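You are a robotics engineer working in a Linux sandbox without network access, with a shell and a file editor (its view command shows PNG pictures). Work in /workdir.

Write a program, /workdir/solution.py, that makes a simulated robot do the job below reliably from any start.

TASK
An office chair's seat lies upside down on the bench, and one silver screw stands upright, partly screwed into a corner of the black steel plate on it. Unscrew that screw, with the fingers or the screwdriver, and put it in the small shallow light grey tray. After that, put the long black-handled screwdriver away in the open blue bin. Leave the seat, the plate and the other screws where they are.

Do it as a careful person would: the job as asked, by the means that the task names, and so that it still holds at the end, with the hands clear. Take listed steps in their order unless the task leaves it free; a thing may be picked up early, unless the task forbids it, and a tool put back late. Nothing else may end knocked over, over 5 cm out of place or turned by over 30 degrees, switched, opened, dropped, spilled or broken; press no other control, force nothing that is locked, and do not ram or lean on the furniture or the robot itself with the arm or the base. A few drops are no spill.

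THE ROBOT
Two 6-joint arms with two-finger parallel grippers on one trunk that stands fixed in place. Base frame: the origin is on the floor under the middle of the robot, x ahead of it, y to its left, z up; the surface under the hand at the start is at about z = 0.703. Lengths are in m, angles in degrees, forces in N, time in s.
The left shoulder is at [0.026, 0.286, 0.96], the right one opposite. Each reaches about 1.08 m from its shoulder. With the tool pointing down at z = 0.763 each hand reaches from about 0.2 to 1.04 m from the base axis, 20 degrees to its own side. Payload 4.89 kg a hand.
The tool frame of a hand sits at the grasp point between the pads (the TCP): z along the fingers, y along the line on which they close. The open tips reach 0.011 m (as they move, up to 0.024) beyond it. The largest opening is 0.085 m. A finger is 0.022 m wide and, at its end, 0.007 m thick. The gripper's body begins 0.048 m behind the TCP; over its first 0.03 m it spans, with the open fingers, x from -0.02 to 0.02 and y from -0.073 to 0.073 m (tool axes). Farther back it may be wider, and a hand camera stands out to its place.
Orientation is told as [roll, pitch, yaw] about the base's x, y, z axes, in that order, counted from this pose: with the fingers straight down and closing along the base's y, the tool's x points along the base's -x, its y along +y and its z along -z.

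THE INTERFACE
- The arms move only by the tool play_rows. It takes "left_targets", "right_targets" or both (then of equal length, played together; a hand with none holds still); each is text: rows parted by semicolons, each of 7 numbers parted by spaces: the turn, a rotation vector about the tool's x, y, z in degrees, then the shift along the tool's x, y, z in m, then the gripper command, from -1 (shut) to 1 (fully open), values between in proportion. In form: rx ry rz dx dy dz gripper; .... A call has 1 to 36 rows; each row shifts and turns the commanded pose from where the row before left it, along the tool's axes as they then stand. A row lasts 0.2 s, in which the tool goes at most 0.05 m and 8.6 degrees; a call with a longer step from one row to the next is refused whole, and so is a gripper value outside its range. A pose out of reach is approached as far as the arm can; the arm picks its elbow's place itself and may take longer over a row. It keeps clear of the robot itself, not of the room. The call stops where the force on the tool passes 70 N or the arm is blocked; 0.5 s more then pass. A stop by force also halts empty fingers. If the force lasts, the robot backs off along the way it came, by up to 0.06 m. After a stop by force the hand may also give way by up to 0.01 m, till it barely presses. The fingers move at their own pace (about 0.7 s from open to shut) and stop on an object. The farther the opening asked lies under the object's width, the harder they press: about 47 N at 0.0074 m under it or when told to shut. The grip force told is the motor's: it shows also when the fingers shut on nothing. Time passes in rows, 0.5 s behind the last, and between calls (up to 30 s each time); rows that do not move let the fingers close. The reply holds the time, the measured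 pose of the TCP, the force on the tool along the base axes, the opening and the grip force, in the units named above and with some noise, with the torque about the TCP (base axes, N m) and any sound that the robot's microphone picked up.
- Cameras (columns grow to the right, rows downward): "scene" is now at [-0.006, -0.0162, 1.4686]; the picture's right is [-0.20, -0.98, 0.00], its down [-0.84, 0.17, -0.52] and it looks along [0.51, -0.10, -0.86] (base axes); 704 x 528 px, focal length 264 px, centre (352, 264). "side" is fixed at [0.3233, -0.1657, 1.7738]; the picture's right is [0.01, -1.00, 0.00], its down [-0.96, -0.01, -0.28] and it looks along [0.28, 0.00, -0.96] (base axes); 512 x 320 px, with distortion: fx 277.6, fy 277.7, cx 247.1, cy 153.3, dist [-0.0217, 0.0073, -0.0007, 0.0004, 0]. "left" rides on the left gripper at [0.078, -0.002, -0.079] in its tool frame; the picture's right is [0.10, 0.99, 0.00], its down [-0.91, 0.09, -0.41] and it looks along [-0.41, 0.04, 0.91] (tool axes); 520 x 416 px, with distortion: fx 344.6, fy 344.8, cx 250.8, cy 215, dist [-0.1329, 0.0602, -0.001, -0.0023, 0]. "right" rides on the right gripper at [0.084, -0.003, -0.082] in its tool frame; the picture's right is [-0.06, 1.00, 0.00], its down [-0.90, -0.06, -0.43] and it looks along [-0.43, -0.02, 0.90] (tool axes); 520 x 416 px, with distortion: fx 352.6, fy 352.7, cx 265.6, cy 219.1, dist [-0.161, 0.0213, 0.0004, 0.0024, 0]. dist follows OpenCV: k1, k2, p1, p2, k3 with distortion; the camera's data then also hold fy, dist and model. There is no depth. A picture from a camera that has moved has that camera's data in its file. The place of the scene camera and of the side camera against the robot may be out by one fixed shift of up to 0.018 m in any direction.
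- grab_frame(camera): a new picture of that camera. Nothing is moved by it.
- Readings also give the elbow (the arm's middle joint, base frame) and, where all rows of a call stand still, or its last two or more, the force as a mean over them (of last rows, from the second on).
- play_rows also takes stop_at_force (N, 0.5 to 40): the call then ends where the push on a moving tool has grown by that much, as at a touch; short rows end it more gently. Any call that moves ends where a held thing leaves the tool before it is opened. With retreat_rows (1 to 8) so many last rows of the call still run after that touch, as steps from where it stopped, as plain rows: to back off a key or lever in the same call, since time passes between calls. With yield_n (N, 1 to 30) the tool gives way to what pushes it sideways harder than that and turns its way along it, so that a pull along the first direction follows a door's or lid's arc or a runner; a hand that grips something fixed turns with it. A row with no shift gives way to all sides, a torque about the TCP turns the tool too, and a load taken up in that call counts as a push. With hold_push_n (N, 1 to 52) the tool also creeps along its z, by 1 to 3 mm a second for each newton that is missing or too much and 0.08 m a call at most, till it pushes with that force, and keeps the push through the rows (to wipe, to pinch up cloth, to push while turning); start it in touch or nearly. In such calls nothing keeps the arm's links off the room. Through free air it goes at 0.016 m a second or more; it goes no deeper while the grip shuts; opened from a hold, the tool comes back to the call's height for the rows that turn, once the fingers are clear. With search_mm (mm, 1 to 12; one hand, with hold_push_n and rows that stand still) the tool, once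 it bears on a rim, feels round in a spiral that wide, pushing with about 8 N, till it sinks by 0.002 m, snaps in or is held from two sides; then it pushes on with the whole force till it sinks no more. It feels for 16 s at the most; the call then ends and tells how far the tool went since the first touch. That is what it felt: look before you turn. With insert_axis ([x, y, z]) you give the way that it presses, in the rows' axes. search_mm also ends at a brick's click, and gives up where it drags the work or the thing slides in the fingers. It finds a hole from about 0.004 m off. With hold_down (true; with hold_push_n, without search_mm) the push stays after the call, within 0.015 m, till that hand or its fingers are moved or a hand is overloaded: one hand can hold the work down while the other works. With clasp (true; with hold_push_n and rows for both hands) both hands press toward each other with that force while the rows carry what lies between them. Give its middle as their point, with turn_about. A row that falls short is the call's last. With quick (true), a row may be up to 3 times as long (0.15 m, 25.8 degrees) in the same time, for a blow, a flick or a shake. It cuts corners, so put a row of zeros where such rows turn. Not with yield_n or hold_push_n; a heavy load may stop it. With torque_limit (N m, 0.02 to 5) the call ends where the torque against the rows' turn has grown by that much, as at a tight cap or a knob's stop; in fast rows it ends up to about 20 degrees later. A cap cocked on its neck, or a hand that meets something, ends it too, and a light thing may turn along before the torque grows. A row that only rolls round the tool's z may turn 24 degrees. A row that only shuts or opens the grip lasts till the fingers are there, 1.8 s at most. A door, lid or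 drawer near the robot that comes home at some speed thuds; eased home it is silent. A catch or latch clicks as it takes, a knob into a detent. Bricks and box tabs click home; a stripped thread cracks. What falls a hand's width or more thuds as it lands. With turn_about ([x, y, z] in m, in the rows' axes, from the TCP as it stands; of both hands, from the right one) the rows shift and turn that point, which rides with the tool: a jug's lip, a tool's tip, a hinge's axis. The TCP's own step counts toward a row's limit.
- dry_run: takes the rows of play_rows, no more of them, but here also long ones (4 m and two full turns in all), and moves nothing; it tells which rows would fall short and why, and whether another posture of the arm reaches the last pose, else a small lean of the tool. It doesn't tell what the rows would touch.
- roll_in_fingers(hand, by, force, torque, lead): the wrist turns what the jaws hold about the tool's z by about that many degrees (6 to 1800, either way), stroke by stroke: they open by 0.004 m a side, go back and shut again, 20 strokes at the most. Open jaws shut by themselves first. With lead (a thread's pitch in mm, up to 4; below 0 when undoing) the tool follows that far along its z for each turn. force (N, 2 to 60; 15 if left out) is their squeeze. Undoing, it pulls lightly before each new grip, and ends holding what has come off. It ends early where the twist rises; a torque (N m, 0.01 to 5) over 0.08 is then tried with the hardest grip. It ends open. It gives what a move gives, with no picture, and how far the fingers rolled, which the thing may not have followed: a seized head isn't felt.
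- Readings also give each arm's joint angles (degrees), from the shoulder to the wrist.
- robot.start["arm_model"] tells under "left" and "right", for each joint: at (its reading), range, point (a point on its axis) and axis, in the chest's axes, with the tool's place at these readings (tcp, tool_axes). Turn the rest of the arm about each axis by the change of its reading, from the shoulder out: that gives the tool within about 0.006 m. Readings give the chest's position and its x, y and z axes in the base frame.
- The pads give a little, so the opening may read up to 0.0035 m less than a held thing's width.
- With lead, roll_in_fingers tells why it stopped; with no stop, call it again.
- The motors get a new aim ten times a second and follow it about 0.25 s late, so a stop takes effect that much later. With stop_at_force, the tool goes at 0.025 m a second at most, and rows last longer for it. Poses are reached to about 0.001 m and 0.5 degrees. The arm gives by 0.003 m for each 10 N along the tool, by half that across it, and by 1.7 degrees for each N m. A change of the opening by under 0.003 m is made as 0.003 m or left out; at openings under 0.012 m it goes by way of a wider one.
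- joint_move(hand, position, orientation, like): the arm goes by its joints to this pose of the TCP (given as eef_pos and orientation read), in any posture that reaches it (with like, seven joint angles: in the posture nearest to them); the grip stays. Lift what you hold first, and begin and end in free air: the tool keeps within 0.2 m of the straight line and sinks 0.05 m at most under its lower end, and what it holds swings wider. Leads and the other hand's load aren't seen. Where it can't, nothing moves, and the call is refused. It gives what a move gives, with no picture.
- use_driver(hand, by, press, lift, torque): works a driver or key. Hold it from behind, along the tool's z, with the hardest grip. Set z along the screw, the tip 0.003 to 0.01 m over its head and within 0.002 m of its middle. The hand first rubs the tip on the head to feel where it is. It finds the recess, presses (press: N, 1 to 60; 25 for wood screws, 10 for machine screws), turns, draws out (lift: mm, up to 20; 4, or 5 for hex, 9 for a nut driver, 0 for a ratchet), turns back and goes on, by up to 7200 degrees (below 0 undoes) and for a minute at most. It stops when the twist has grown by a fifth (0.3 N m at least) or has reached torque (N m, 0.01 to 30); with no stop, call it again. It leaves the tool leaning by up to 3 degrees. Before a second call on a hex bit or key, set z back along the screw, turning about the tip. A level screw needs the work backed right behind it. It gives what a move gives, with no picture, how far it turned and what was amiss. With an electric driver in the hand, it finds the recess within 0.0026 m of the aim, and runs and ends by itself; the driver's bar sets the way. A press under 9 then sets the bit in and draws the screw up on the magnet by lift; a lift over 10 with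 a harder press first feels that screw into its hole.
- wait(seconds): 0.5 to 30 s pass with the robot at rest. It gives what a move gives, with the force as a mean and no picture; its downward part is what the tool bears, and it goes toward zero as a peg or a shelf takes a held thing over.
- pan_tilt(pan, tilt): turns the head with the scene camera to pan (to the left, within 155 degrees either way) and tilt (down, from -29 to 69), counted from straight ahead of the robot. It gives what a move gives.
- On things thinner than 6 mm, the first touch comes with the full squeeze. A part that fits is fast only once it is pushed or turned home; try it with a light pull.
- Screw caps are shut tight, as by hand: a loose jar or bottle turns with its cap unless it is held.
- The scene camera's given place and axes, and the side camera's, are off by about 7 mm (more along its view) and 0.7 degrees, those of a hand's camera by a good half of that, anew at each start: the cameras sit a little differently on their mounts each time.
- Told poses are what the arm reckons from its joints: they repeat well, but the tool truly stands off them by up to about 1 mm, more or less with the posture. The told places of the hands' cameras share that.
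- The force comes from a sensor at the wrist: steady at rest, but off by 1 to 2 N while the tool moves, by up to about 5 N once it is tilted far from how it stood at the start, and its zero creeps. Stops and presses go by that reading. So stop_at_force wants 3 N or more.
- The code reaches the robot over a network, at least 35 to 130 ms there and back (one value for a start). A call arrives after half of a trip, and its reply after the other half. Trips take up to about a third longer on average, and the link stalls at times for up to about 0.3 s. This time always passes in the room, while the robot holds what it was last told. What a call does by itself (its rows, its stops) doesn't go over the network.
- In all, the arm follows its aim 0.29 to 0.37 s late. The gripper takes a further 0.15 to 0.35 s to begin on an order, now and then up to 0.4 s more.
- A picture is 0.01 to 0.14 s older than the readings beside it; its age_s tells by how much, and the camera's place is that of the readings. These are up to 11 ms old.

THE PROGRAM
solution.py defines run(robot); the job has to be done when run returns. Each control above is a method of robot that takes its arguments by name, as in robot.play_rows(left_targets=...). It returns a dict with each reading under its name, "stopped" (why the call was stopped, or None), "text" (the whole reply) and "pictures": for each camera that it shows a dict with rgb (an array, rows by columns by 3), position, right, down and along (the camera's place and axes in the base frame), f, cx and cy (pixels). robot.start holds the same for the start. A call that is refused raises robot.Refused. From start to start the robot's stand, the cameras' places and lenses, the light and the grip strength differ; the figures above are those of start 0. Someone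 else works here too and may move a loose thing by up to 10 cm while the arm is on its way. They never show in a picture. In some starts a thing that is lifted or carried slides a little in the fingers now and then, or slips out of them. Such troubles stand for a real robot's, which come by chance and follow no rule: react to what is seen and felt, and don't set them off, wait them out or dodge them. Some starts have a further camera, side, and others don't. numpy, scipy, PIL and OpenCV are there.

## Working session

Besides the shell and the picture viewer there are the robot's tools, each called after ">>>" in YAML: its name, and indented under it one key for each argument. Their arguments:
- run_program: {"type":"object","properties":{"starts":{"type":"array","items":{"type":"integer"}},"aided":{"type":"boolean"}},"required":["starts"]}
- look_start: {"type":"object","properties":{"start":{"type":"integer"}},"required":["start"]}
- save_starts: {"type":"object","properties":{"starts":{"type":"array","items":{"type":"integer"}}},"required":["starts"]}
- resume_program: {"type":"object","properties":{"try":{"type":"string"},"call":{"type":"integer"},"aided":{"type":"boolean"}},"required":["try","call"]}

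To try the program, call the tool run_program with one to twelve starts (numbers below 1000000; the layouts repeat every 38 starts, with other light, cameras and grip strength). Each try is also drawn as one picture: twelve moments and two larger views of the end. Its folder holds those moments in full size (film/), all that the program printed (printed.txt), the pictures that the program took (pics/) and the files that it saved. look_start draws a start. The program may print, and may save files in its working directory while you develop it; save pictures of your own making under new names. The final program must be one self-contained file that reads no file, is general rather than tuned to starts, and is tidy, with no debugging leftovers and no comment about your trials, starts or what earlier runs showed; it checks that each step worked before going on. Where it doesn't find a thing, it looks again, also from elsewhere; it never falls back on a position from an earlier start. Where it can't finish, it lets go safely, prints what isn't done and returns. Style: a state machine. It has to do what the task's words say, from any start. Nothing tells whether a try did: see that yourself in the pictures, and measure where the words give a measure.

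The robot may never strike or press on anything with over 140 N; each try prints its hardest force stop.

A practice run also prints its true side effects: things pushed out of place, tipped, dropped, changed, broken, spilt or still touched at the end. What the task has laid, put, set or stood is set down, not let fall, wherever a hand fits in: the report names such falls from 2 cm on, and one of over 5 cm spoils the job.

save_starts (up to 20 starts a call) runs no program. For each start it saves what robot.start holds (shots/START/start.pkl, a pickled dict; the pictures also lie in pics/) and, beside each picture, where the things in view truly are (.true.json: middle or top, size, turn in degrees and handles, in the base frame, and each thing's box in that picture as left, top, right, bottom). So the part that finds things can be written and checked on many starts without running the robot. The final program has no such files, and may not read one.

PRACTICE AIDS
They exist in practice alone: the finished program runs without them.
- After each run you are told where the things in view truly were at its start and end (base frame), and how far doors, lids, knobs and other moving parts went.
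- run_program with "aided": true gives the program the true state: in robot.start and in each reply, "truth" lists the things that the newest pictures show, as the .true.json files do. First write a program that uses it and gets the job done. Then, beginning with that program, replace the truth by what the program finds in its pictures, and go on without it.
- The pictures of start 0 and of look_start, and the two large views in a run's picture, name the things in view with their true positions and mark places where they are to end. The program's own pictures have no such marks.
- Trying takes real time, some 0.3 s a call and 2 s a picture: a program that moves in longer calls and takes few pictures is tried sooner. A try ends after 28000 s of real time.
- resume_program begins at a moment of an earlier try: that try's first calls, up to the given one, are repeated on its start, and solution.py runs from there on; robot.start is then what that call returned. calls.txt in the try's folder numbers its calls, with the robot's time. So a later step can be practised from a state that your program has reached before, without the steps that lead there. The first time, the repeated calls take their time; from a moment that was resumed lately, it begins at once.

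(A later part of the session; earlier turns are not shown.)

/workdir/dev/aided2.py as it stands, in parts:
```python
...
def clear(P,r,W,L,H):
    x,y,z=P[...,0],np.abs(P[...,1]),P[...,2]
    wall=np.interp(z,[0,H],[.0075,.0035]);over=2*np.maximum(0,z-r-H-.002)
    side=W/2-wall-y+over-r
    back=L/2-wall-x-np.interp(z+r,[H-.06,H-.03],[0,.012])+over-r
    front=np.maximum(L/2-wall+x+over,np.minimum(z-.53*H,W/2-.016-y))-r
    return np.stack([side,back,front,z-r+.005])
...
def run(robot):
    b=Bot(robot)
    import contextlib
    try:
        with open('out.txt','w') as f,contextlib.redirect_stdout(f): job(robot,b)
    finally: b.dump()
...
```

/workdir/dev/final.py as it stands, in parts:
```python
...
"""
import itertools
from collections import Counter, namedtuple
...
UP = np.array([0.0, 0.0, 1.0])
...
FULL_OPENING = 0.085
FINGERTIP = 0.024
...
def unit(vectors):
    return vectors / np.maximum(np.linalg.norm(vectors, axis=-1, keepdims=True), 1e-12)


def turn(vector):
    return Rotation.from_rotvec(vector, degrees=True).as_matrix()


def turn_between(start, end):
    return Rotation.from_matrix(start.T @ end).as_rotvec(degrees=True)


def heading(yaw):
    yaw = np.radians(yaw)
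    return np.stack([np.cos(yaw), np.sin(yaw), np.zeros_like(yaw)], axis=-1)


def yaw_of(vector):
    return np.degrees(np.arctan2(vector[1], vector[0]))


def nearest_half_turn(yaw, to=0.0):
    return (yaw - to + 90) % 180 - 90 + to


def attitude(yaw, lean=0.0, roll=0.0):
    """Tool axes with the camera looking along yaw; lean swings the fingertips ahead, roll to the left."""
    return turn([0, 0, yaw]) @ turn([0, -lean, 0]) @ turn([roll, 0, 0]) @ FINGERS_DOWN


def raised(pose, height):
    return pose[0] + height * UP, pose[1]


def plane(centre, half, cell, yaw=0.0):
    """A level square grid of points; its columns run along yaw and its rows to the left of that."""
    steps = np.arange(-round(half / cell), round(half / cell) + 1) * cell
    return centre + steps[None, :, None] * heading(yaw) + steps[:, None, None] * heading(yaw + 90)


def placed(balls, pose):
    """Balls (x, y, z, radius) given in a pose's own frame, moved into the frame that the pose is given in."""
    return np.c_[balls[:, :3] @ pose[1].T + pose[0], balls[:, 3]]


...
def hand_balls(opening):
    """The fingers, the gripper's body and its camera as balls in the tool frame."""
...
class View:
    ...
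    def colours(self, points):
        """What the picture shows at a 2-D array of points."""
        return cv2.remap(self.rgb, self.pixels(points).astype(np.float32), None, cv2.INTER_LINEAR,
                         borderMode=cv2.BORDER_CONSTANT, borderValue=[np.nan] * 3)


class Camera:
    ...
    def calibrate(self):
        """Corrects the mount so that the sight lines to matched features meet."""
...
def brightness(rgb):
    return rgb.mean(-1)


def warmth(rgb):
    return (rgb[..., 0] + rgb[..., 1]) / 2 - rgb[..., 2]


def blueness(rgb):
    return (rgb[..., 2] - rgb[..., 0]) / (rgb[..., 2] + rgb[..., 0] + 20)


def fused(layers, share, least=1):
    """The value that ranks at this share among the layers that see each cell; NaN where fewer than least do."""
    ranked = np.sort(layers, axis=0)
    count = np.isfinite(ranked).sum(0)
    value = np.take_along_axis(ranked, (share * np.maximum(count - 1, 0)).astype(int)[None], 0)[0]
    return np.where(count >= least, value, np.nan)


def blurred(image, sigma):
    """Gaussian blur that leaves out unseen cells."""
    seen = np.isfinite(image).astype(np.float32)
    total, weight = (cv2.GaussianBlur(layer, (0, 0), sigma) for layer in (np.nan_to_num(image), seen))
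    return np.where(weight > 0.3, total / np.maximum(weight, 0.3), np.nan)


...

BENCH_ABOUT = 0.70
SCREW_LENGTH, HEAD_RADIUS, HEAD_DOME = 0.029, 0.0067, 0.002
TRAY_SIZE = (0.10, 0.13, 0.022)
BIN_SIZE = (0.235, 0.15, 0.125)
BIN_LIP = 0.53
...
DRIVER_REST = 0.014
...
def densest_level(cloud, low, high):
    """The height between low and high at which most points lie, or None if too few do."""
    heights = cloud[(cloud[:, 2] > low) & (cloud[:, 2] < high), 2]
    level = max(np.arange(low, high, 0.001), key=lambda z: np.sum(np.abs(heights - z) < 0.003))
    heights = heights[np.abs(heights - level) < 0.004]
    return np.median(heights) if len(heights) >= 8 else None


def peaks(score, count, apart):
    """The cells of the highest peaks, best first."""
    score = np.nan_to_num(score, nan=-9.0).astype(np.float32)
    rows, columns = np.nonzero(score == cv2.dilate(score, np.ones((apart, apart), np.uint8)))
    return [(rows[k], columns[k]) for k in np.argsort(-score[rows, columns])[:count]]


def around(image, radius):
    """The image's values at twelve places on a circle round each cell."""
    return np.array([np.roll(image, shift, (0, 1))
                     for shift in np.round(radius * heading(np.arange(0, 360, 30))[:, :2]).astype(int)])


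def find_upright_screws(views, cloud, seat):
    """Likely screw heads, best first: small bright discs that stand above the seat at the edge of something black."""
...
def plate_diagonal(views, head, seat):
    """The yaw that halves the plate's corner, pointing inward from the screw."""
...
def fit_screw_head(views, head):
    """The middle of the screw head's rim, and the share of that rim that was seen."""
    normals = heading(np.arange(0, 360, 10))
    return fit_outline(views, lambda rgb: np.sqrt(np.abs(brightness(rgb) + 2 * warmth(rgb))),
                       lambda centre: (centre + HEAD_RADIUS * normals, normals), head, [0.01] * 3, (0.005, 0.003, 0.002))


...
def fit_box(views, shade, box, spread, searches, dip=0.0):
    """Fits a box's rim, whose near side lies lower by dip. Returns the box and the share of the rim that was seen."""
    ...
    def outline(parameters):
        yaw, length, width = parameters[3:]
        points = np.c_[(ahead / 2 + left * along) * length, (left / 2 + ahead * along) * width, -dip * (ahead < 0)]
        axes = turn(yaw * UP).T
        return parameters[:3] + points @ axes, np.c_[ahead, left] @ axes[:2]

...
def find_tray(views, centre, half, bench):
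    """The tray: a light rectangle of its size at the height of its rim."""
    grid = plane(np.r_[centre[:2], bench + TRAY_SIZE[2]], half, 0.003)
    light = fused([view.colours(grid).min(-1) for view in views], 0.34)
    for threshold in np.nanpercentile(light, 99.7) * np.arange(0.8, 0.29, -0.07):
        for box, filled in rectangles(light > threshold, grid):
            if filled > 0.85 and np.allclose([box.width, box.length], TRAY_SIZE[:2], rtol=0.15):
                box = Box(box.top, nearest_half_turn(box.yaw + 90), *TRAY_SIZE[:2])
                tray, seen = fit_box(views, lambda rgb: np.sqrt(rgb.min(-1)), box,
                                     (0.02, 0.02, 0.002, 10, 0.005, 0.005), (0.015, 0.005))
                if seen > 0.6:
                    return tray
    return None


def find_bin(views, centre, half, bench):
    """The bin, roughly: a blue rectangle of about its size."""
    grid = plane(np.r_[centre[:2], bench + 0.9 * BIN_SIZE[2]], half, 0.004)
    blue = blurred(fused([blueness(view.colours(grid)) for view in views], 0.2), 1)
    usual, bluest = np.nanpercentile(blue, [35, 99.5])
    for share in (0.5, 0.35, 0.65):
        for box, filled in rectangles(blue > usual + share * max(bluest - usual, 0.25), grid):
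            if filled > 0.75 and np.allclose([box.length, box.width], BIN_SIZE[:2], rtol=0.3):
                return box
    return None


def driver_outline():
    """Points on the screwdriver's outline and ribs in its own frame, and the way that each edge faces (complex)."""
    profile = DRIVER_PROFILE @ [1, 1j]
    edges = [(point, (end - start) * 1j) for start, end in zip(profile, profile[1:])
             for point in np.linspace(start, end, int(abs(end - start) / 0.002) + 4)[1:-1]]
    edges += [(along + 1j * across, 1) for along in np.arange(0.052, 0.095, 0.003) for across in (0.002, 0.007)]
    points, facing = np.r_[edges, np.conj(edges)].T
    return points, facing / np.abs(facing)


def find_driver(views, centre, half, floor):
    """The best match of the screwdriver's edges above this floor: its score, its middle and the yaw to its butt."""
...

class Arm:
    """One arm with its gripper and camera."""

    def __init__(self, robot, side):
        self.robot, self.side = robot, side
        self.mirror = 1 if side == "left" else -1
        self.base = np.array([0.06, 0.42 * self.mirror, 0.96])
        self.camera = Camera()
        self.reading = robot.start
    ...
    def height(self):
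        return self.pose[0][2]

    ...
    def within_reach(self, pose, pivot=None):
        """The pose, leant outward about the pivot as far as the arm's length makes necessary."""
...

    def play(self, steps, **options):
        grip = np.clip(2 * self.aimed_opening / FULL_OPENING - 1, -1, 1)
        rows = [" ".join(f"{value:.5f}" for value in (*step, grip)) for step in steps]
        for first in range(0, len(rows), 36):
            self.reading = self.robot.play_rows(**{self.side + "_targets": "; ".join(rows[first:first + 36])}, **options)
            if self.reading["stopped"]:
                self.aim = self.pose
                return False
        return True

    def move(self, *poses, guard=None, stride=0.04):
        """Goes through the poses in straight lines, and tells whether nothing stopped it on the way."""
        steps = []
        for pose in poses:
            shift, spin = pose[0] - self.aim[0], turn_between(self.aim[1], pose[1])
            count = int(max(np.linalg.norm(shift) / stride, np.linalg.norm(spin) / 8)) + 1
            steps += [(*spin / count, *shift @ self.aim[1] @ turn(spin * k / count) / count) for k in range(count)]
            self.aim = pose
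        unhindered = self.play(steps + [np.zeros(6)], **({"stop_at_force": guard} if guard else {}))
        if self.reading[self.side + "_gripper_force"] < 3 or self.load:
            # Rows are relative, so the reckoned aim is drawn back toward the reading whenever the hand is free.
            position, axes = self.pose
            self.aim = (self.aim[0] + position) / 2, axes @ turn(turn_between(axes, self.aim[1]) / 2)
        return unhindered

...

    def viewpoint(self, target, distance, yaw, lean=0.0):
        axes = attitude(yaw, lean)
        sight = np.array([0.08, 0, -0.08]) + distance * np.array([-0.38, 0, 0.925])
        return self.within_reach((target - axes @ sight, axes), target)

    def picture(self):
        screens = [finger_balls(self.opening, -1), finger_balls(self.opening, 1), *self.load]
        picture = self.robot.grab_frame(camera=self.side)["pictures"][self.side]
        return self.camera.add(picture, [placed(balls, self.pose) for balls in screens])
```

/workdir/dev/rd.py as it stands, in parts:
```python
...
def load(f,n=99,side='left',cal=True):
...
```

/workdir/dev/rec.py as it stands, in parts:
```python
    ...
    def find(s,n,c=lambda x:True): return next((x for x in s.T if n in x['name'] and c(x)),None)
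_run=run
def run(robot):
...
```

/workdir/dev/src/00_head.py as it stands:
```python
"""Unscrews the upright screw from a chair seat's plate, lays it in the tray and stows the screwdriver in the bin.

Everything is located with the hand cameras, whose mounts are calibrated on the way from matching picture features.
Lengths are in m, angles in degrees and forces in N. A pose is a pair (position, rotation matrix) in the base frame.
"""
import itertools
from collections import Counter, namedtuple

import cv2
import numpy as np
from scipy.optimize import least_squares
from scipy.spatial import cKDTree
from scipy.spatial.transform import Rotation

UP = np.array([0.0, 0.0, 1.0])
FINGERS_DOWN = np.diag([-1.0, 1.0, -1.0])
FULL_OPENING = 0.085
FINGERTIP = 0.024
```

View /workdir/v/a.png

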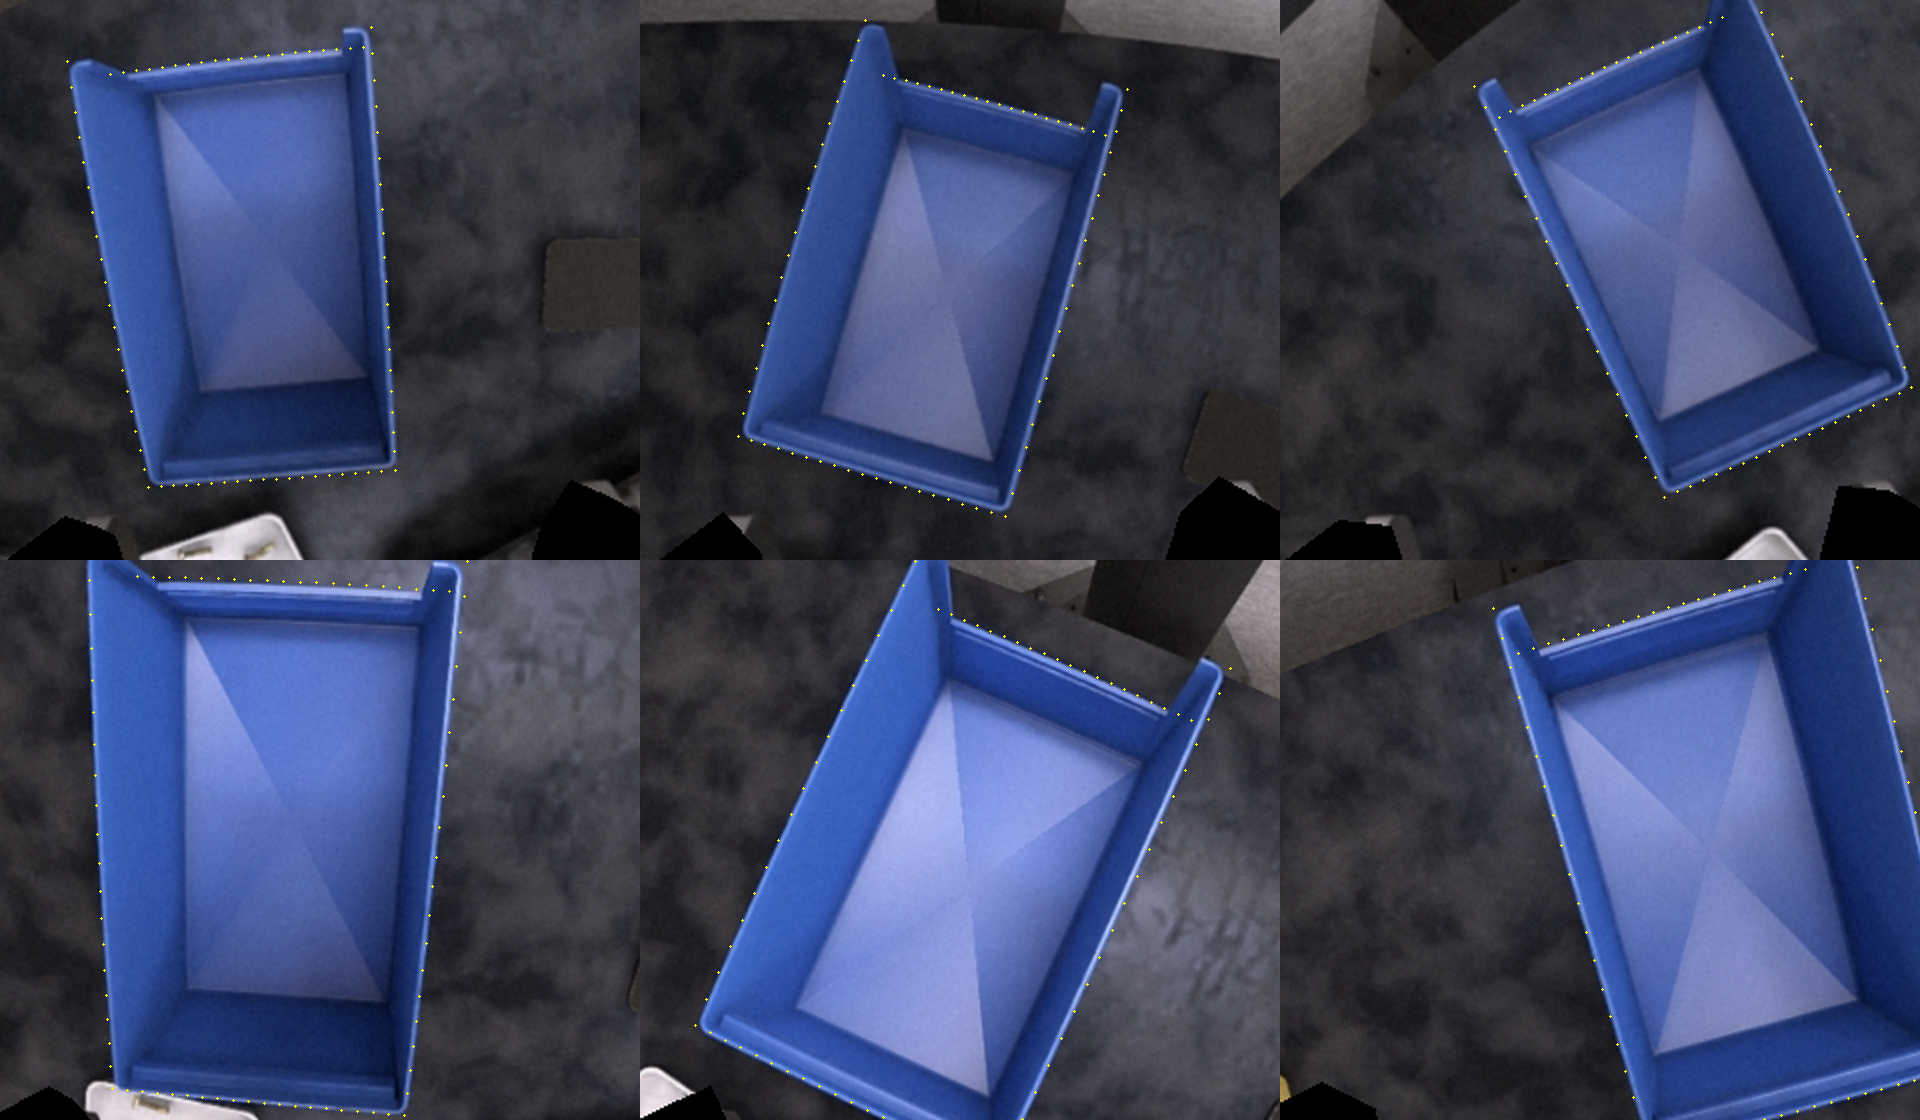

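```bash
cd /workdir/dev && python - <<'EOF'
s=open('src/20_cam.py').read()
s=s.replace("return (rgb[..., 2] - rgb[..., 0]) / (rgb[..., 2] + rgb[..., 0] + 20)","return rgb[..., 2] - rgb[..., 0]")
open('src/20_cam.py','w').write(s)
s=open('src/30_see.py').read()
s=s.replace("max(bluest - usual, 0.25)","max(bluest - usual, 40)").replace("for share in (0.5, 0.35, 0.65)","for share in (0.4, 0.25, 0.55)")
s=s.replace('''def find_bin(''','''def tray_contents(view, tray):
    """A millimetre grid over the tray's floor, and which of its cells something covers."""
    grid = plane(tray.top - TRAY_DEPTH * UP + 0.004 * UP, 0.07, 0.001, tray.yaw)
    blue = np.nan_to_num(blurred(view.colours(grid)[..., 2], 1), nan=255)
    floor = cv2.morphologyEx(blue, cv2.MORPH_CLOSE, np.ones((15, 15), np.uint8))
    return grid, (blue < 0.8 * floor) & (depth_inside(tray, grid) > 0.012)


def depth_inside(box, points):
    """How far within the box's sides the points lie."""
    local = np.abs((points - box.top) @ turn(box.yaw * UP))
    return np.minimum(box.length / 2 - local[..., 0], box.width / 2 - local[..., 1])


def find_bin(''')
s=s.replace("BIN_SIZE = (","TRAY_DEPTH = 0.018\nBIN_SIZE = (")
s+='''
def changes(pairs, grid, shade):
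    """How much the shade has risen at each cell between pictures taken from the same places."""
    rises = []
    for before, after in pairs:
        old, new = before.colours(grid), after.colours(grid)
        exposure = np.nanmedian((before.rgb + 1) / (after.rgb + 1), axis=(0, 1))
        rises.append(blurred(shade(new * exposure - old), 1))
    return fused(rises, 0.4, least=2)


def find_fallen_screws(pairs, floors):
    """Places, best first, where something small and warm in tint has appeared."""
    cell, found = 0.002, []
    for floor in floors:
        grid = plane(np.array([0.65, 0, floor + 0.004]), 0.55, cell)
        gain = blurred(changes(pairs, grid, lambda rgb: warmth(rgb) + 0.3 * np.abs(brightness(rgb))), 1.5)
        score = gain - np.nan_to_num(np.abs(around(gain, 0.03 / cell))).max(0)
        found += [(score[peak], grid[peak]) for peak in peaks(score, 3, 15)]
    return sorted(found, key=lambda item: -item[0])


def fit_lying_screw(views, place):
    """The head and the tip of a screw that lies near this place, or None."""
    cell, best = 0.0005, None
    for rise in np.arange(-0.004, 0.02, 0.002):
        grid = plane(place + rise * UP, 0.045, cell)
        tint = blurred(fused([warmth(view.colours(grid)) for view in views], 0, least=2), 1.5)
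        tint = np.nan_to_num(tint - np.nanmedian(tint))
        count, labels = cv2.connectedComponents((tint > max(0.4 * tint[50:-50, 50:-50].max(), 4)).astype(np.uint8))
        for label in range(1, count):
            points = grid[labels == label]
            if np.linalg.norm((points.mean(0) - place)[:2]) < 0.022 and 0.6e-4 < len(points) * cell ** 2 < 4e-4:
                if best is None or tint[labels == label].sum() > best[0]:
                    best = tint[labels == label].sum(), points
    if best is None:
        return None
    middle = best[1].mean(0)
    axis, sideways = np.linalg.svd(best[1] - middle, full_matrices=False)[2][:2]
    along, across = (best[1] - middle) @ axis, (best[1] - middle) @ sideways
    if not 0.6 < np.ptp(along) / SCREW_LENGTH < 1.4:
        return None
    centre = (along.min() + along.max()) / 2
    to_head = axis * np.sign((along - centre) @ across ** 2) * SCREW_LENGTH / 2
    return middle + centre * axis + 0.8 * to_head, middle + centre * axis - to_head

'''
open('src/30_see.py','w').write(s)

s=open('src/40_arm.py').read()
s=s.replace('''class Arm:''','''class Slipped(Exception):
    """What the hand carried has left it."""


class Hindered(Exception):
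    """Something was in the way of a move that should have been free."""


class Arm:''')
i=s.index("    def move(");j=s.index("    def viewpoint")
s=s[:i]+'''    def feel(self, *poses, force=None, stride=0.04):
        """Goes through the poses in straight lines until it meets that force, and tells whether it was stopped."""
        steps = []
        for pose in poses:
            shift, spin = pose[0] - self.aim[0], turn_between(self.aim[1], pose[1])
            count = int(max(np.linalg.norm(shift) / stride, np.linalg.norm(spin) / 8)) + 1
            steps += [(*spin / count, *shift @ self.aim[1] @ turn(spin * k / count) / count) for k in range(count)]
            self.aim = pose
        stopped = self.play(steps + [np.zeros(6)], **({"stop_at_force": force} if force else {}))
        if self.load or not self.grips():
            # Rows are relative, so the reckoned aim is drawn back toward the reading whenever the hand is free.
            position, axes = self.pose
            self.aim = (self.aim[0] + position) / 2, axes @ turn(turn_between(axes, self.aim[1]) / 2)
        if self.load and stopped:
            self.play([np.zeros(6)] * 2)
        if self.load and not self.grips():
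            self.load = []
            raise Slipped
        return stopped

    def move(self, *poses, careful=False):
        if self.feel(*poses, force=8 if careful else None):
            raise Hindered

    def travel(self, pose, height):
        """Goes to the pose, crossing over at no less than this height."""
        over = [self.within_reach(raised(end, height - end[0][2])) for end in (self.aim, pose) if end[0][2] < height]
        self.move(*over, pose)

    def set_jaws(self, opening):
        if abs(opening - self.aimed_opening) > 0.0005:
            self.aimed_opening = opening
            self.play([np.zeros(6)])

    def grips(self):
        return self.opening > self.aimed_opening + 0.0015

    def release(self):
        self.load = []
        self.set_jaws(min(self.opening + 0.008, FULL_OPENING))

'''+s[j:]
s=s.replace("""                return False
        return True
""","""                return True
        return False
""").replace('''    def play(self, steps, **options):
''','''    def play(self, steps, **options):
        """Plays the steps as rows and tells whether they were stopped."""
''')
open('src/40_arm.py','w').write(s)
EOF
cat > src/50_plan.py <<'EOF'

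# ---------------------------------------------------------------- planning

DRIVER_BALLS = np.array([(along, 0, 0, radius) for along, radius in
                         ((-0.106, 0.003), (-0.06, 0.003), (0, 0.009), (0.04, 0.014), (0.07, 0.018), (0.092, 0.018))])


def inverse(pose):
    return -pose[0] @ pose[1], pose[1].T


def rim_posts(box):
    """A box's walls as posts (x, y, top, radius)."""
    corners = np.array([(1, 1, 0), (-1, 1, 0), (-1, -1, 0), (1, -1, 0)]) * [box.length / 2, box.width / 2, 0]
    points = np.linspace(corners, np.roll(corners, 1, 0), 20).reshape(-1, 3)
    return np.c_[box.top + points @ turn(box.yaw * UP).T, np.zeros(len(points))]


def clearance(balls, posts):
    """The least gap between balls and upright posts."""
    offset = balls[:, None, :3] - posts[:, :3]
    offset[..., 2] = np.maximum(offset[..., 2], 0)
    return (np.linalg.norm(offset, axis=-1) - balls[:, 3:] - posts[:, 3]).min(initial=1.0)


def bin_gaps(points, radius, length, width, height):
    """Gaps from balls to the bin's sides, back with its ledge, low front and floor; the origin is under its middle."""
    x, y, z = points[..., 0], np.abs(points[..., 1]), points[..., 2]
    wall = np.interp(z, [0, height], [0.0075, 0.0035]) - 2 * np.maximum(0, z - radius - height - 0.002)
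    ledge = np.interp(z + radius, [height - 0.06, height - 0.03], [0, 0.012])
    front = np.maximum(length / 2 - wall + x, np.minimum(z - BIN_LIP * height, width / 2 - 0.016 - y))
    return np.stack([width / 2 - wall - y, length / 2 - wall - ledge - x, front, z + 0.005]) - radius


def plan_insertion(box, bench, driver, opening):
    """Tool poses that lower the screwdriver, given by its pose in the tool frame, slantwise into the narrow bin."""
    tool = inverse(driver)
    balls = np.vstack([placed(hand_balls(opening + 0.005), tool), DRIVER_BALLS])
    heights = 0.023 + 0.0125 * np.arange(12)[::-1]

    def poses(path):
        return np.c_[path[:, :2], heights], Rotation.from_euler("xyz", 10 * path[:, 2:]).as_matrix()

    def costs(flat):
        path = flat.reshape(-1, 5)
        middles, axes = poses(path)
        points = np.einsum("nij,kj->nki", axes, balls[:, :3]) + middles[:, None]
        gaps = bin_gaps(points, balls[:, 3], box.length, box.width, box.top[2] - bench)
        nearness = np.sqrt((np.logaddexp(0, -gaps / 0.003) ** 2).sum((0, 2)))
        return np.r_[2 * nearness, 25 * np.diff(path, axis=0).ravel(), 1.5 * path[:, 2:4].ravel(), 30 * path[-1, 3]]

    slant = np.radians(nearest_half_turn(25, to=-yaw_of(-tool[1][:, 0])))
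    path = least_squares(costs, np.tile([0, 0, 0, 0, slant / 10], len(heights)), max_nfev=40).x.reshape(-1, 5)
    frame, foot = turn(box.yaw * UP), np.r_[box.top[:2], bench]
    return [(foot + frame @ (middle + axes @ tool[0]), frame @ axes @ tool[1]) for middle, axes in zip(*poses(path))]

EOF
cat > src/60_job.py <<'EOF'

# ---------------------------------------------------------------- the job

# Where the left camera looks to survey the bench (x, y, distance, yaw, lean); the right one mirrors it.
SURVEY = ((0.86, 0.30, 0.48, -15, 10), (0.88, 0.12, 0.48, 15, 10), (0.89, 0.22, 0.44, 35, 8), (0.86, 0.16, 0.44, 65, 5),
          (0.80, -0.05, 0.46, 30, 0), (0.70, -0.20, 0.50, -25, 0), (0.55, -0.10, 0.52, 20, -10),
          (0.52, 0.08, 0.52, -30, -10))
TRIES = 5
STROKE = 76
DRIVER_NECK = 0.005


class Job:
    """The state machine. Each state is a method that checks its own result and returns the next state."""

    def __init__(self, robot):
        self.robot = robot
        self.arm, self.idle_arm = Arm(robot, "left"), Arm(robot, "right")
        self.left_to_do = ["unscrew the screw", "put the screw in the tray", "put the screwdriver in the bin"]
        self.visits = Counter()
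        self.bench = self.seat = self.tray = self.bin = None
        self.first_survey = []
        self.candidates = []
        self.head = self.diagonal = None
        self.mechanism = np.zeros((0, 4))
        self.tray_covered = None
        self.driver = self.driver_in_hand = None
        self.refuge = self.after_slip = None

    def run(self):
        state = self.survey
        while state:
            self.visits[state] += 1
            if self.visits[state] > TRIES:
                break
            dbg(self, state.__name__)
            try:
                state = state()
            except Slipped:
                dbg(self, "SLIPPED")
                state = self.after_slip
            except (Hindered, self.robot.Refused):
                dbg(self, "HINDERED")
                continue
        self.withdraw()
        print("Not done: " + "; ".join(self.left_to_do) if self.left_to_do else "The job is done.")

    # -------- helpers

    @property
    def cruise(self):
        return (BENCH_ABOUT if self.bench is None else self.bench) + 0.23

    def look(self, poses):
        views = []
        for pose in poses:
            self.arm.travel(pose, self.cruise)
            if not self.arm.load:
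                self.arm.set_jaws(FULL_OPENING)
            views.append(self.arm.picture())
        self.arm.camera.calibrate()
        return views

    def look_over_bench(self, sideways=0.0):
        mirror = self.arm.mirror
        return self.look(self.arm.viewpoint(np.array([x, mirror * (y + sideways), BENCH_ABOUT + 0.06]),
                                            distance, mirror * yaw, lean) for x, y, distance, yaw, lean in SURVEY)

    def obstacles(self, floor, target=None):
        """Posts for all that is known to stand above this floor, apart from the target (balls)."""
        cloud = self.arm.camera.cloud
        cloud = cloud[(cloud[:, 2] > floor + 0.01) & (cloud[:, 2] < self.seat + 0.06)]
        cloud = cloud[cKDTree(cloud).query(cloud, k=[4])[0][:, 0] < 0.02]
        if target is not None:
            cloud = cloud[cKDTree(target[:, :2]).query(cloud[:, :2])[0] > 0.028]
        boxes = [rim_posts(box) for box in (self.tray, self.bin) if box]
        return np.vstack([np.c_[cloud, np.zeros(len(cloud))], self.mechanism, *boxes])

    def room(self, pose, opening, posts):
        wrist = np.c_[self.arm.wrist(pose), np.full(3, 0.06)]
        return clearance(np.vstack([placed(hand_balls(opening), pose), wrist]), posts)

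    def free_viewpoints(self, target, distance, yaws):
        """A view of the target for each yaw, moved back as far as it takes to keep the hand clear of the seat's column."""
        for yaw in yaws:
            poses = (self.arm.viewpoint(target, distance + back, yaw, lean) for back in (0, 0.08, 0.16) for lean in (0, 20))
            yield from itertools.islice((pose for pose in poses if self.room(pose, FULL_OPENING, self.mechanism) > 0.02), 1)

    def grasp_pose(self, point, depth, yaw, opening, posts):
        """The roomiest reachable pose that has the point this deep between the fingers, closing across the yaw."""
        def merit(pose):
            tilt = np.degrees(np.arccos(min(1, -pose[1][2, 2])))
            return min(self.room(pose, opening, posts), 0.008) - 1e-4 * tilt - 1e-5 * abs(yaw_of(-pose[1][:, 0]))

        yaws = [turned for turned in nearest_half_turn(yaw) + np.array([0, -180, 180]) if abs(turned) < 120]
        attitudes = itertools.starmap(attitude, itertools.product(yaws, (0, -15, 15, 30), (0, -10, 10, -20, 20)))
        return max((self.arm.within_reach((point - depth * axes[:, 2], axes), point) for axes in attitudes), key=merit)

    def locate_tray(self):
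        """Looks for the tray where it last was, then from farther off, then all over. Returns the view of it."""
        for distance, yaw in ((0.3, -20), (0.45, 15), (0.3, 15), (None, None), (0.3, -40)):
            if distance:
                views = self.look([self.arm.viewpoint(self.tray.top, distance, yaw * self.arm.mirror)])
            else:
                views = self.look_over_bench()
            tray = find_tray(views, self.tray.top, 0.22 if distance else 0.5, self.bench)
            self.tray = tray or self.tray
            dbg(self, "tray", tray)
            if tray and distance == 0.3:
                return views[0]
        return None

    def views_into_bin(self):
        """Three pictures from over the bin's opening, from where its rim is its outline."""
        poses = []
        for along, across, yaw in ((-0.06, 0.04, 0), (0.05, 0.035, 20), (0, -0.04, -20)):
            eye = self.bin.top + turn(self.bin.yaw * UP) @ [along, across, 0.31]
            axes = attitude(self.bin.yaw + yaw, -22 - np.degrees(along / 0.31))
            poses.append(self.arm.within_reach((eye - axes @ [0.08, 0, -0.08], axes), eye))
        return self.look(poses)

    def fit_bin(self, views, spread, searches):
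        return fit_box(views, blueness, self.bin, spread, searches, (1 - BIN_LIP) * (self.bin.top[2] - self.bench))

    def park(self, arm):
        arm.travel((np.array([0.42, 0.58 * arm.mirror, 1.12]), attitude(-45 * arm.mirror, 10)), self.cruise)

    def withdraw(self):
        """Sets down whatever is still held, near where it came from, and lifts the hand clear."""
        arm = self.arm
        with contextlib.suppress(Slipped, Hindered, self.robot.Refused):
            if arm.load:
                arm.travel(raised(self.refuge, 0.04), self.cruise)
                arm.feel(raised(self.refuge, -0.03), force=4)
        with contextlib.suppress(Hindered, self.robot.Refused):
            arm.release()
            arm.move(arm.within_reach(raised(arm.aim, max(0, self.cruise - arm.height))), careful=True)

    # -------- states: the screw

    def survey(self):
        """Finds the levels of bench and seat, the tray, the bin and what may be the upright screw."""
        self.park(self.idle_arm)
        views = self.look_over_bench((0, -0.08, 0.08, -0.16, 0.16)[self.visits[self.survey] - 1])
        self.first_survey = self.first_survey or views
        camera = self.arm.camera
        self.bench = densest_level(camera.cloud, BENCH_ABOUT - 0.04, BENCH_ABOUT + 0.04)
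        self.seat = self.bench and densest_level(camera.cloud, self.bench + 0.03, self.bench + 0.15)
        if not self.seat:
            return self.survey
        self.tray = find_tray(views, BENCH_MIDDLE, 0.5, self.bench) or self.tray
        self.bin = find_bin(views, BENCH_MIDDLE, 0.5, self.bench) or self.bin
        found = find_upright_screws(camera.views, camera.cloud, self.seat)
        self.candidates = [head for score, head in found if score > 1.3][:2]
        dbg(self, "found", found[:2], self.tray, self.bin, self.bench, self.seat)
        return self.locate_screw if self.candidates and self.tray and self.bin else self.survey

    def locate_screw(self):
        """Confirms a candidate from close by and measures its head."""
        if not self.candidates:
            return self.survey
        arm, head = self.arm, self.candidates.pop(0)
        diagonal = plate_diagonal(arm.camera.views, head, self.seat)
        arm.travel(arm.viewpoint(head, 0.36, diagonal - 20, 10), self.cruise)
        arm.set_jaws(0.022)
        views = []
        for yaw, lean, distance in ((-20, 0, 0.15), (0, 20, 0.065), (30, 0, 0.065), (-35, 0, 0.065)):
            axes = attitude(diagonal + yaw, lean)
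            arm.move(arm.within_reach((head - distance * axes[:, 2], axes), head), careful=True)
            views.append(arm.picture())
            diagonal = plate_diagonal(views, head, self.seat)
        arm.camera.calibrate()
        self.head, seen = fit_screw_head(views, head)
        dbg(self, "head", self.head, seen, diagonal)
        if seen < 0.55:
            return self.locate_screw
        self.diagonal = diagonal
        # The knob stands on the corner's diagonal, and the gas column farther on to one side of it.
        self.mechanism = np.array([(*self.head + reach * heading(diagonal + yaw) + rise * UP, 0.03)
                                   for reach, yaw, rise in ((0.072, 0, 0.095), (0.147, -25, 0.45), (0.147, 25, 0.45))])
        self.refuge = self.head - 0.07 * heading(diagonal - 35) + 0.02 * UP, attitude(diagonal, 15)
        return self.unscrew

    def unscrew(self):
        """Turns the head stroke by stroke between the fingertips until a light pull lifts the screw."""
        arm = self.arm

        def at_head(side):
            return arm.within_reach((self.head + 0.0175 * UP, attitude(self.diagonal + side * STROKE / 2)), self.head)

        arm.move(raised(at_head(-1), 0.02), careful=True)
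        blocked = arm.feel(at_head(-1), force=5, stride=0.005)
        for stroke in range(0 if blocked else 50):
            arm.set_jaws(0.010 if stroke < 20 else 0.0)
            if abs(arm.opening - 2 * HEAD_RADIUS) > 0.0025:
                break
            position, axes = at_head(1)
            arm.feel((np.r_[position[:2], arm.height + THREAD_PITCH * STROKE / 360], axes))
            dbg(self, " turned", arm.opening, arm.reading[arm.side + "_ft_force"])
            before = arm.height
            arm.feel(raised(arm.aim, 0.003))
            if arm.height - before > 0.002 and arm.grips():
                return self.lift_screw(self.head + 0.003 * UP, self.head - (SCREW_LENGTH - 0.003 - HEAD_DOME) * UP)
            arm.feel(raised(arm.aim, -0.003))
            arm.set_jaws(0.022)
            if stroke < 20:
                self.head = self.head + THREAD_PITCH * STROKE / 360 * UP
            arm.feel(at_head(-1))
        arm.set_jaws(0.022)
        arm.move(raised(arm.aim, 0.04))
        self.candidates = [self.head]
        return self.locate_screw

    def lift_screw(self, head, tip):
        arm = self.arm
        ends = np.array([(*head, HEAD_RADIUS), (*tip + 0.003 * unit(head - tip), 0.003)])
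        arm.load, self.after_slip = [placed(ends, inverse(arm.pose))], self.check_screw
        if arm.feel(raised(arm.aim, 0.03), force=8, stride=0.005):
            arm.release()
            return self.locate_screw
        self.left_to_do = self.left_to_do[-2:]
        return self.lay_screw

    def laying_pose(self, grid, covered):
        """The pose that stands the screw on the tray's floor so that it comes to lie farthest from everything else."""
        arm, options = self.arm, []
        free = (~covered & (depth_inside(self.tray, grid) > 0.008)).astype(np.uint8)
        space = 0.001 * cv2.distanceTransform(free, cv2.DIST_L2, 5)
        posts = np.vstack([self.mechanism, rim_posts(self.bin), rim_posts(self.tray)])
        upright = abs(unit(arm.load[0][1, :3] - arm.load[0][0, :3])[2]) > 0.7
        for yaw, lean in itertools.product(self.tray.yaw + np.arange(-60, 61, 15), (25, 18) if upright else (0,)):
            axes = attitude(yaw, lean)
            axes = arm.within_reach((self.tray.top + 0.04 * UP, axes))[1]
            screw = placed(arm.load[0], (np.zeros(3), axes))
            balls = np.vstack([screw, placed(hand_balls(arm.opening + 0.008), (np.zeros(3), axes))])
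            undersides = balls[:, 2] - balls[:, 3]
            lying = screw[1, :3] + np.outer(np.linspace(0, SCREW_LENGTH, 5), heading(yaw_of(screw[0] - screw[1])))
            footprint = np.vstack([lying, balls[undersides < undersides.min() + 0.008, :3]]) - lying[2]
            shifts = np.round(footprint @ turn(self.tray.yaw * UP) / -0.001).astype(int)[:, :2]
            score = np.min([np.roll(space, shift, (1, 0)) for shift in shifts], axis=0)
            score -= 0.05 * np.linalg.norm((grid - self.tray.top)[..., :2], axis=-1)
            cell = np.unravel_index(score.argmax(), score.shape)
            pose = np.r_[(grid[cell] - lying[2])[:2], self.tray.top[2] - TRAY_DEPTH - undersides.min()], axes
            tilt = np.degrees(np.arccos(min(1, -axes[2, 2])))
            merit = score[cell] + min(self.room(pose, arm.opening, posts), 0.005) - 2e-4 * abs(tilt - 25 * upright)
            options.append((merit, pose))
        dbg(self, "laying", max(options, key=lambda option: option[0])[0], covered.sum())
        return max(options, key=lambda option: option[0])[1]

    def lay_screw(self):
        """Lowers the screw until it touches the tray's floor, and lets it lie down there."""
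        arm = self.arm
        view = self.locate_tray()
        if not view:
            return self.lay_screw
        grid, self.tray_covered = tray_contents(view, self.tray)
        pose = self.laying_pose(grid, self.tray_covered)
        arm.travel(raised(pose, 0.025), pose[0][2] + 0.1)
        now, seen = fit_box([arm.picture()], whiteness, self.tray, (0.02, 0.02, 0.002, 10, 0.001, 0.001), (0.012, 0.005))
        dbg(self, "hover", now.top - self.tray.top, seen)
        if seen < 0.5 or np.linalg.norm(now.top - self.tray.top) > 0.007:
            return self.lay_screw
        arm.move(raised(pose, 0.012), careful=True)
        for _ in range(3):
            if not arm.feel(raised(pose, -0.008), force=3, stride=0.001) or arm.height < pose[0][2] + 0.004:
                break
        dbg(self, "touch", arm.height - pose[0][2], arm.reading[arm.side + "_orientation"])
        arm.release()
        arm.feel(raised(arm.aim, 0.04), force=8)
        return self.check_screw

    def check_screw(self):
        """Checks that the tray holds one more screw than before."""
        view = self.locate_tray()
        if not view:
            return self.check_screw
        covered = tray_contents(view, self.tray)[1]
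        if self.tray_covered is not None:
            new = covered & ~cv2.dilate(self.tray_covered.astype(np.uint8), np.ones((5, 5), np.uint8)).astype(bool)
            dbg(self, "new", new.sum(), covered.sum())
            if new.sum() > 70:
                self.left_to_do = self.left_to_do[-1:]
                return self.measure_bin
        return self.recover_screw

    def recover_screw(self):
        """Finds the fallen screw by what has changed on the bench, and picks it up by its head."""
        arm = self.arm
        pairs = list(zip(self.first_survey, self.look_over_bench()))
        for score, place in find_fallen_screws(pairs, (self.bench, self.seat))[:3]:
            ends = fit_lying_screw(self.look(self.free_viewpoints(place, 0.26, (60, -50, 5))), place)
            dbg(self, "fallen", score, place, ends)
            if ends:
                break
        else:
            return self.recover_screw
        head, tip = ends
        if depth_inside(self.tray, head) > 0:
            self.left_to_do = self.left_to_do[-1:]
            return self.measure_bin
        posts = self.obstacles(head[2] - 0.004, np.array(ends))
        pose = self.grasp_pose(head + 0.004 * unit(tip - head), FINGERTIP - 0.003, yaw_of(tip - head), 0.03, posts)
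        arm.set_jaws(0.03)
        arm.travel(raised(pose, 0.05), self.cruise)
        arm.move(raised(pose, 0.012), careful=True)
        if arm.feel(raised(pose, -0.008), force=4, stride=0.001):
            arm.move(raised(arm.aim, 0.0025))
        arm.set_jaws(0.003)
        dbg(self, "regrip", arm.opening, arm.height - pose[0][2], arm.reading[arm.side + "_orientation"])
        if not arm.grips():
            return self.recover_screw
        self.refuge = pose
        return self.lift_screw(head, tip)

    # -------- states: the screwdriver

    def measure_bin(self):
        """Measures the bin's rim, since hand and screwdriver only just fit in."""
        views = self.views_into_bin()
        expected = self.bin
        rough = find_bin(views, expected.top, 0.28, self.bench)
        self.bin = rough or find_bin(self.look_over_bench(), BENCH_MIDDLE, 0.5, self.bench) or expected
        if not rough or np.linalg.norm((rough.top - expected.top)[:2]) > 0.02:
            dbg(self, "bin moved", rough)
            return self.measure_bin
        self.bin = self.fit_bin(views, (0.03, 0.03, 0.02, 15, 0.03, 0.03), (0.025, 0.01))[0]
        self.bin, seen = self.fit_bin(views, (0.03, 0.03, 0.02, 15, 0.03, 0.03), (0.004,))
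        dbg(self, "bin", self.bin, seen)
        if seen < 0.8:
            return self.measure_bin
        return self.stow_driver if self.arm.load else self.search_driver

    def search_driver(self):
        """Finds the screwdriver roughly: at first in the pictures at hand, later by looking over the bench anew."""
        views = self.look_over_bench() if self.driver else self.first_survey
        matches = [find_driver(views, centre, half, floor)
                   for centre, half, floor in ((self.head, 0.3, self.seat), (BENCH_MIDDLE, 0.45, self.bench))]
        dbg(self, "search", matches)
        self.driver = max(matches, key=lambda match: match[0])
        return self.grasp_driver

    def grasp_driver(self):
        """Takes the screwdriver by its neck, where the hand stays narrow enough for the bin."""
        arm = self.arm
        _, middle, yaw = self.driver
        floor = middle[2] - DRIVER_REST
        views = self.look(self.free_viewpoints(middle, 0.31, nearest_half_turn(yaw) + np.array([-30, 40, 0])))
        score, middle, yaw = find_driver(views, middle, 0.22, floor)
        dbg(self, "driver", score, middle, yaw)
        if score < 0.3:
            return self.search_driver
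        self.driver = score, middle, yaw
        lying = middle, turn(yaw * UP)
        posts = self.obstacles(floor, placed(DRIVER_BALLS, lying))
        pose = self.grasp_pose(middle + DRIVER_NECK * heading(yaw), 0.015, yaw, 0.04, posts)
        arm.set_jaws(0.04)
        arm.travel(arm.within_reach(raised(pose, 0.07)), self.cruise)
        score, now, yaw_now = find_driver([arm.picture()], middle, 0.2, floor)
        dbg(self, "hover", score, now - middle, yaw_now - yaw)
        if np.linalg.norm(now - middle) > 0.008 or heading(yaw) @ heading(yaw_now) < 0.99:
            return self.grasp_driver
        if arm.feel(raised(pose, 0.03), pose, force=5):
            arm.move(raised(arm.aim, 0.002))
            if arm.height > pose[0][2] + 0.007:
                return self.grasp_driver
        arm.set_jaws(0.0)
        dbg(self, "grip", arm.opening, arm.pose[0] - pose[0], arm.reading[arm.side + "_orientation"])
        if not 0.012 < arm.opening < 0.025:
            arm.set_jaws(0.045)
            return self.grasp_driver
        position, axes = arm.pose
        self.driver_in_hand = (middle - position) @ axes * [1, 0, 1], axes.T @ lying[1]
        balls = placed(DRIVER_BALLS + [0, 0, 0, 0.002], self.driver_in_hand)
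        arm.load, self.refuge, self.after_slip = [balls[:3], balls[2:]], pose, self.check_driver
        arm.feel(raised(arm.aim, 0.03), force=10)
        return self.stow_driver

    def stow_driver(self):
        """Lowers the screwdriver until it lies on the bin's floor, and leaves the way it came."""
        arm = self.arm
        path = plan_insertion(self.bin, self.bench, self.driver_in_hand, arm.opening)
        arm.travel(arm.within_reach(raised(path[0], 0.06)), self.cruise + 0.03)
        now, seen = self.fit_bin([arm.picture()], (0.02, 0.02, 1e-4, 10, 1e-4, 1e-4), (0.012, 0.004))
        dbg(self, "hover", now.top - self.bin.top, now.yaw - self.bin.yaw, seen)
        if seen < 0.7 or np.linalg.norm(now.top - self.bin.top) > 0.004 or abs(now.yaw - self.bin.yaw) > 2:
            return self.measure_bin
        path.append(raised(path[-1], -0.012))
        resting = path[-1][0][2] + 0.006

        def onward():
            return [pose for pose in path if pose[0][2] < arm.height - 0.002]

        def way_out():
            return [pose for pose in path[::-1] if pose[0][2] > arm.height + 0.004]

        arm.feel(*path, force=4)
        dbg(self, "first touch", arm.height - resting)
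        if 0.004 < arm.height - resting < 0.07:
            # A handle that has sagged in the fingers lands first; a firmer push levels it.
            arm.feel(*onward(), force=14, stride=0.003)
            dbg(self, "second touch", arm.height - resting)
        if arm.height - resting > (0.015 if self.visits[self.stow_driver] < 3 else 0.035):
            arm.feel(*way_out(), force=10)
            return self.measure_bin
        arm.release()
        for force in (6, 12):
            if not arm.feel(*way_out(), force=force):
                break
        return self.check_driver

    def check_driver(self):
        """Checks that the screwdriver lies on the bin's floor."""
        views = self.views_into_bin()
        self.bin = find_bin(views, self.bin.top, 0.28, self.bench) or self.bin
        grid = plane(np.r_[self.bin.top[:2], self.bench + 0.02], 0.15, 0.002)
        blue = fused([blueness(view.colours(grid)) for view in views], 0.5)[depth_inside(self.bin, grid) > 0.012]
        dbg(self, "in bin", np.sum(blue < 0.4 * np.nanmedian(blue)) * 0.002 ** 2)
        if np.sum(blue < 0.4 * np.nanmedian(blue)) * 0.002 ** 2 < 0.001:
            return self.measure_bin
        self.left_to_do = []
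        return None


def run(robot):
    Job(robot).run()
EOF
python - <<'EOF'
import re
s=open('/workdir/dev/src/30_see.py').read()
s=s.replace("BENCH_ABOUT = 0.70\n","BENCH_ABOUT = 0.70\nBENCH_MIDDLE = np.array([0.65, 0.0])\nTHREAD_PITCH = 0.001\n").replace("lambda rgb: np.sqrt(rgb.min(-1)), box,\n                                     ","whiteness, box, ").replace("np.array([0.65, 0, floor + 0.004])","np.r_[BENCH_MIDDLE, floor + 0.004]")
s=s.replace('''    edges += [(along + 1j * across, 1) for along in np.arange(0.052, 0.095, 0.003) for across in (0.002, 0.007)]
''','''    edges += [(along + 1j * across, 1) for along in np.arange(0.06, 0.088, 0.002) for across in (0.002, 0.007)]
''')
open('/workdir/dev/src/30_see.py','w').write(s)
s=open('/workdir/dev/src/20_cam.py').read()
s=s.replace("def warmth(","def whiteness(rgb):\n    return np.sqrt(rgb.min(-1))\n\n\ndef warmth(")
open('/workdir/dev/src/20_cam.py','w').write(s)
s=open('/workdir/dev/src/00_head.py').read()
s=s.replace("import itertools","import contextlib\nimport itertools")
open('/workdir/dev/src/00_head.py','w').write(s)
s=open('/workdir/dev/rec.py').read()
s=s.replace("_run=run","""def dbg(job,*a):
    r=job.robot;print('[%d %.0fs]'%(len(r.log)-1,job.arm.reading['time']),*[('%.4f'%x if isinstance(x,float) else str(x).replace('np.float64','').replace('np.float32','').replace('array','')) for x in a])
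    r.state=a[0] if a[0] in dir(job) else r.__dict__.get('state');r.job=job
_run=run""")
open('/workdir/dev/rec.py','w').write(s)
EOF
cat > mk.py <<'EOF'
import glob,sys,re
src=''.join(open(f).read() for f in sorted(glob.glob('/workdir/dev/src/[0-9]*.py'))).rstrip('\n')+'\n'
open('/workdir/dev/final.py','w').write(src)
if sys.argv[1:]==['clean']: open('/workdir/solution.py','w').write(re.sub(r'(?m)^ *dbg\(.*\n','',src))
elif sys.argv[1:]: open('/workdir/solution.py','w').write(src+''.join(open('/workdir/dev/'+t).read() for t in sys.argv[1:]))
EOF
python mk.py rec.py && python t_all.py | tail -24
```

```text
009_152 [ 1.9  0.2 -6.8 -0.3  1.6  7.8] [-0.3  0.3 -1.5 -0.1  1.   0.4] 1.00
009_153 [ 1.1 -0.  -6.9 -0.1  1.7  9.7] [-0.6 -0.4 -0.2  0.1  0.1 -0.4] 1.00
009_154 [ -0.5   2.4 -15.9   1.    6.   12.3] [-0.2  0.1 -0.5  0.5 -0.4  0.1] 1.00
009_155 [  1.8   4.4 -17.6  -0.2   3.5  13.3] [-0.2 -0.1 -0.8 -0.3 -0.4  0.5] 1.00
009_156 [ -0.6  -1.  -19.9  -0.1   8.2  14.3] [-0.5  0.7 -0.8  0.1  0.1  0.5] 1.00
009_157 [  3.9   1.2 -11.9  -0.3   5.9  12.5] [ 1.   1.1 -0.1  0.2  0.3 -0. ] 1.00
009_158 [  1.6   1.3 -19.5   0.8   6.8  11.7] [ 0.5 -0.1 -0.8  0.3 -0.1  1. ] 1.00
009_159 [  3.1   3.  -20.8   0.7   4.3  13.1] [ 1.6 -0.1 -1.1  0.5 -0.9  0.6] 1.00
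009_160 [ -2.    2.  -19.8   1.    7.   16. ] [ 0.5  0.9 -1.  -0.5 -1.2  0.4] 1.00
009_161 [ -0.1   0.2 -17.5   0.    2.7  10.5] [ 0.6 -0.3  0.5  0.5 -0.5  0.1] 1.00
009_162 [ 0.6 -0.6 -3.8  0.4  2.9  7. ] [-1.3 -0.4 -0.1  0.1  2.9  0.7] 1.00
009_163 [ 0.8  0.6 -8.1  0.1  3.2 10. ] [-0.2 -0.1 -0.7 -0.   1.1 -0.2] 1.00
009_152 0.43 [29.1 -0.8  0.5 -1. ] 0.55 [-0.1 -0.4 -0.2  0. ] 0.61 [-0.9 -0.9 -0.2  0. ] none 0.34 0.9s
009_153 0.41 [28.9 -1.   3.3 -1. ] 0.57 [0.9 0.1 1.3 0.5] 0.62 [0.9 0.1 1.3 0.5] none 0.33 1.0s
009_154 0.45 [32.1 -1.   0.4 -1. ] 0.55 [0.8 0.2 0.1 0. ] 0.61 [ 0.8 -0.3  0.1  0. ] none 0.33 0.9s
009_155 0.42 [4.9 2.  1.9 5. ] 0.51 [4.5 0.2 0.8 0. ] 0.56 [4.8 0.3 0.8 0.5] none 0.36 1.0s
009_156 0.41 [5.  2.5 0.2 2.5] 0.52 [4. 1. 1. 0.] 0.58 [4.  0.5 1.  0.5] none 0.31 0.9s
009_157 0.38 [5.1 5.6 2.1 4. ] 0.51 [2.9 1.9 1.9 0. ] 0.59 [3.  2.1 1.9 0. ] none 0.32 0.9s
009_158 0.44 [33.4  0.8  1.2  0. ] 0.57 [1.2 0.7 0.9 0. ] 0.63 [1.1 0.2 0.9 0. ] none 0.36 0.9s
009_159 0.44 [ 8.  -0.3  1.4  1. ] 0.55 [ 3.9 -0.5  1.5  0. ] 0.61 [ 2.9 -0.5  1.5  0. ] none 0.35 1.0s
009_160 0.43 [5.7 3.7 0.2 3. ] 0.56 [ 3.3  1.3  0.8 -0.5] 0.61 [ 1.8  1.3  0.8 -0.5] none 0.32 0.9s
009_161 0.44 [26.3 -0.6  0.9 -1.5] 0.57 [-0.7  0.1  1.3  0. ] 0.57 [-2.   0.4  1.3  0. ] none 0.29 0.9s
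009_162 0.40 [25.8  1.1  1.  -1. ] 0.55 [ 0.3  0.9  1.2 -0.5] 0.60 [ 0.3  0.9  1.2 -0.5] none 0.33 0.9s
009_163 0.40 [ 1.  -0.5  1.6 -1.5] 0.58 [ 0.7 -0.1  0.7  0.5] 0.59 [-0.3 -0.6  0.7  0. ] none 0.36 0.8s
```

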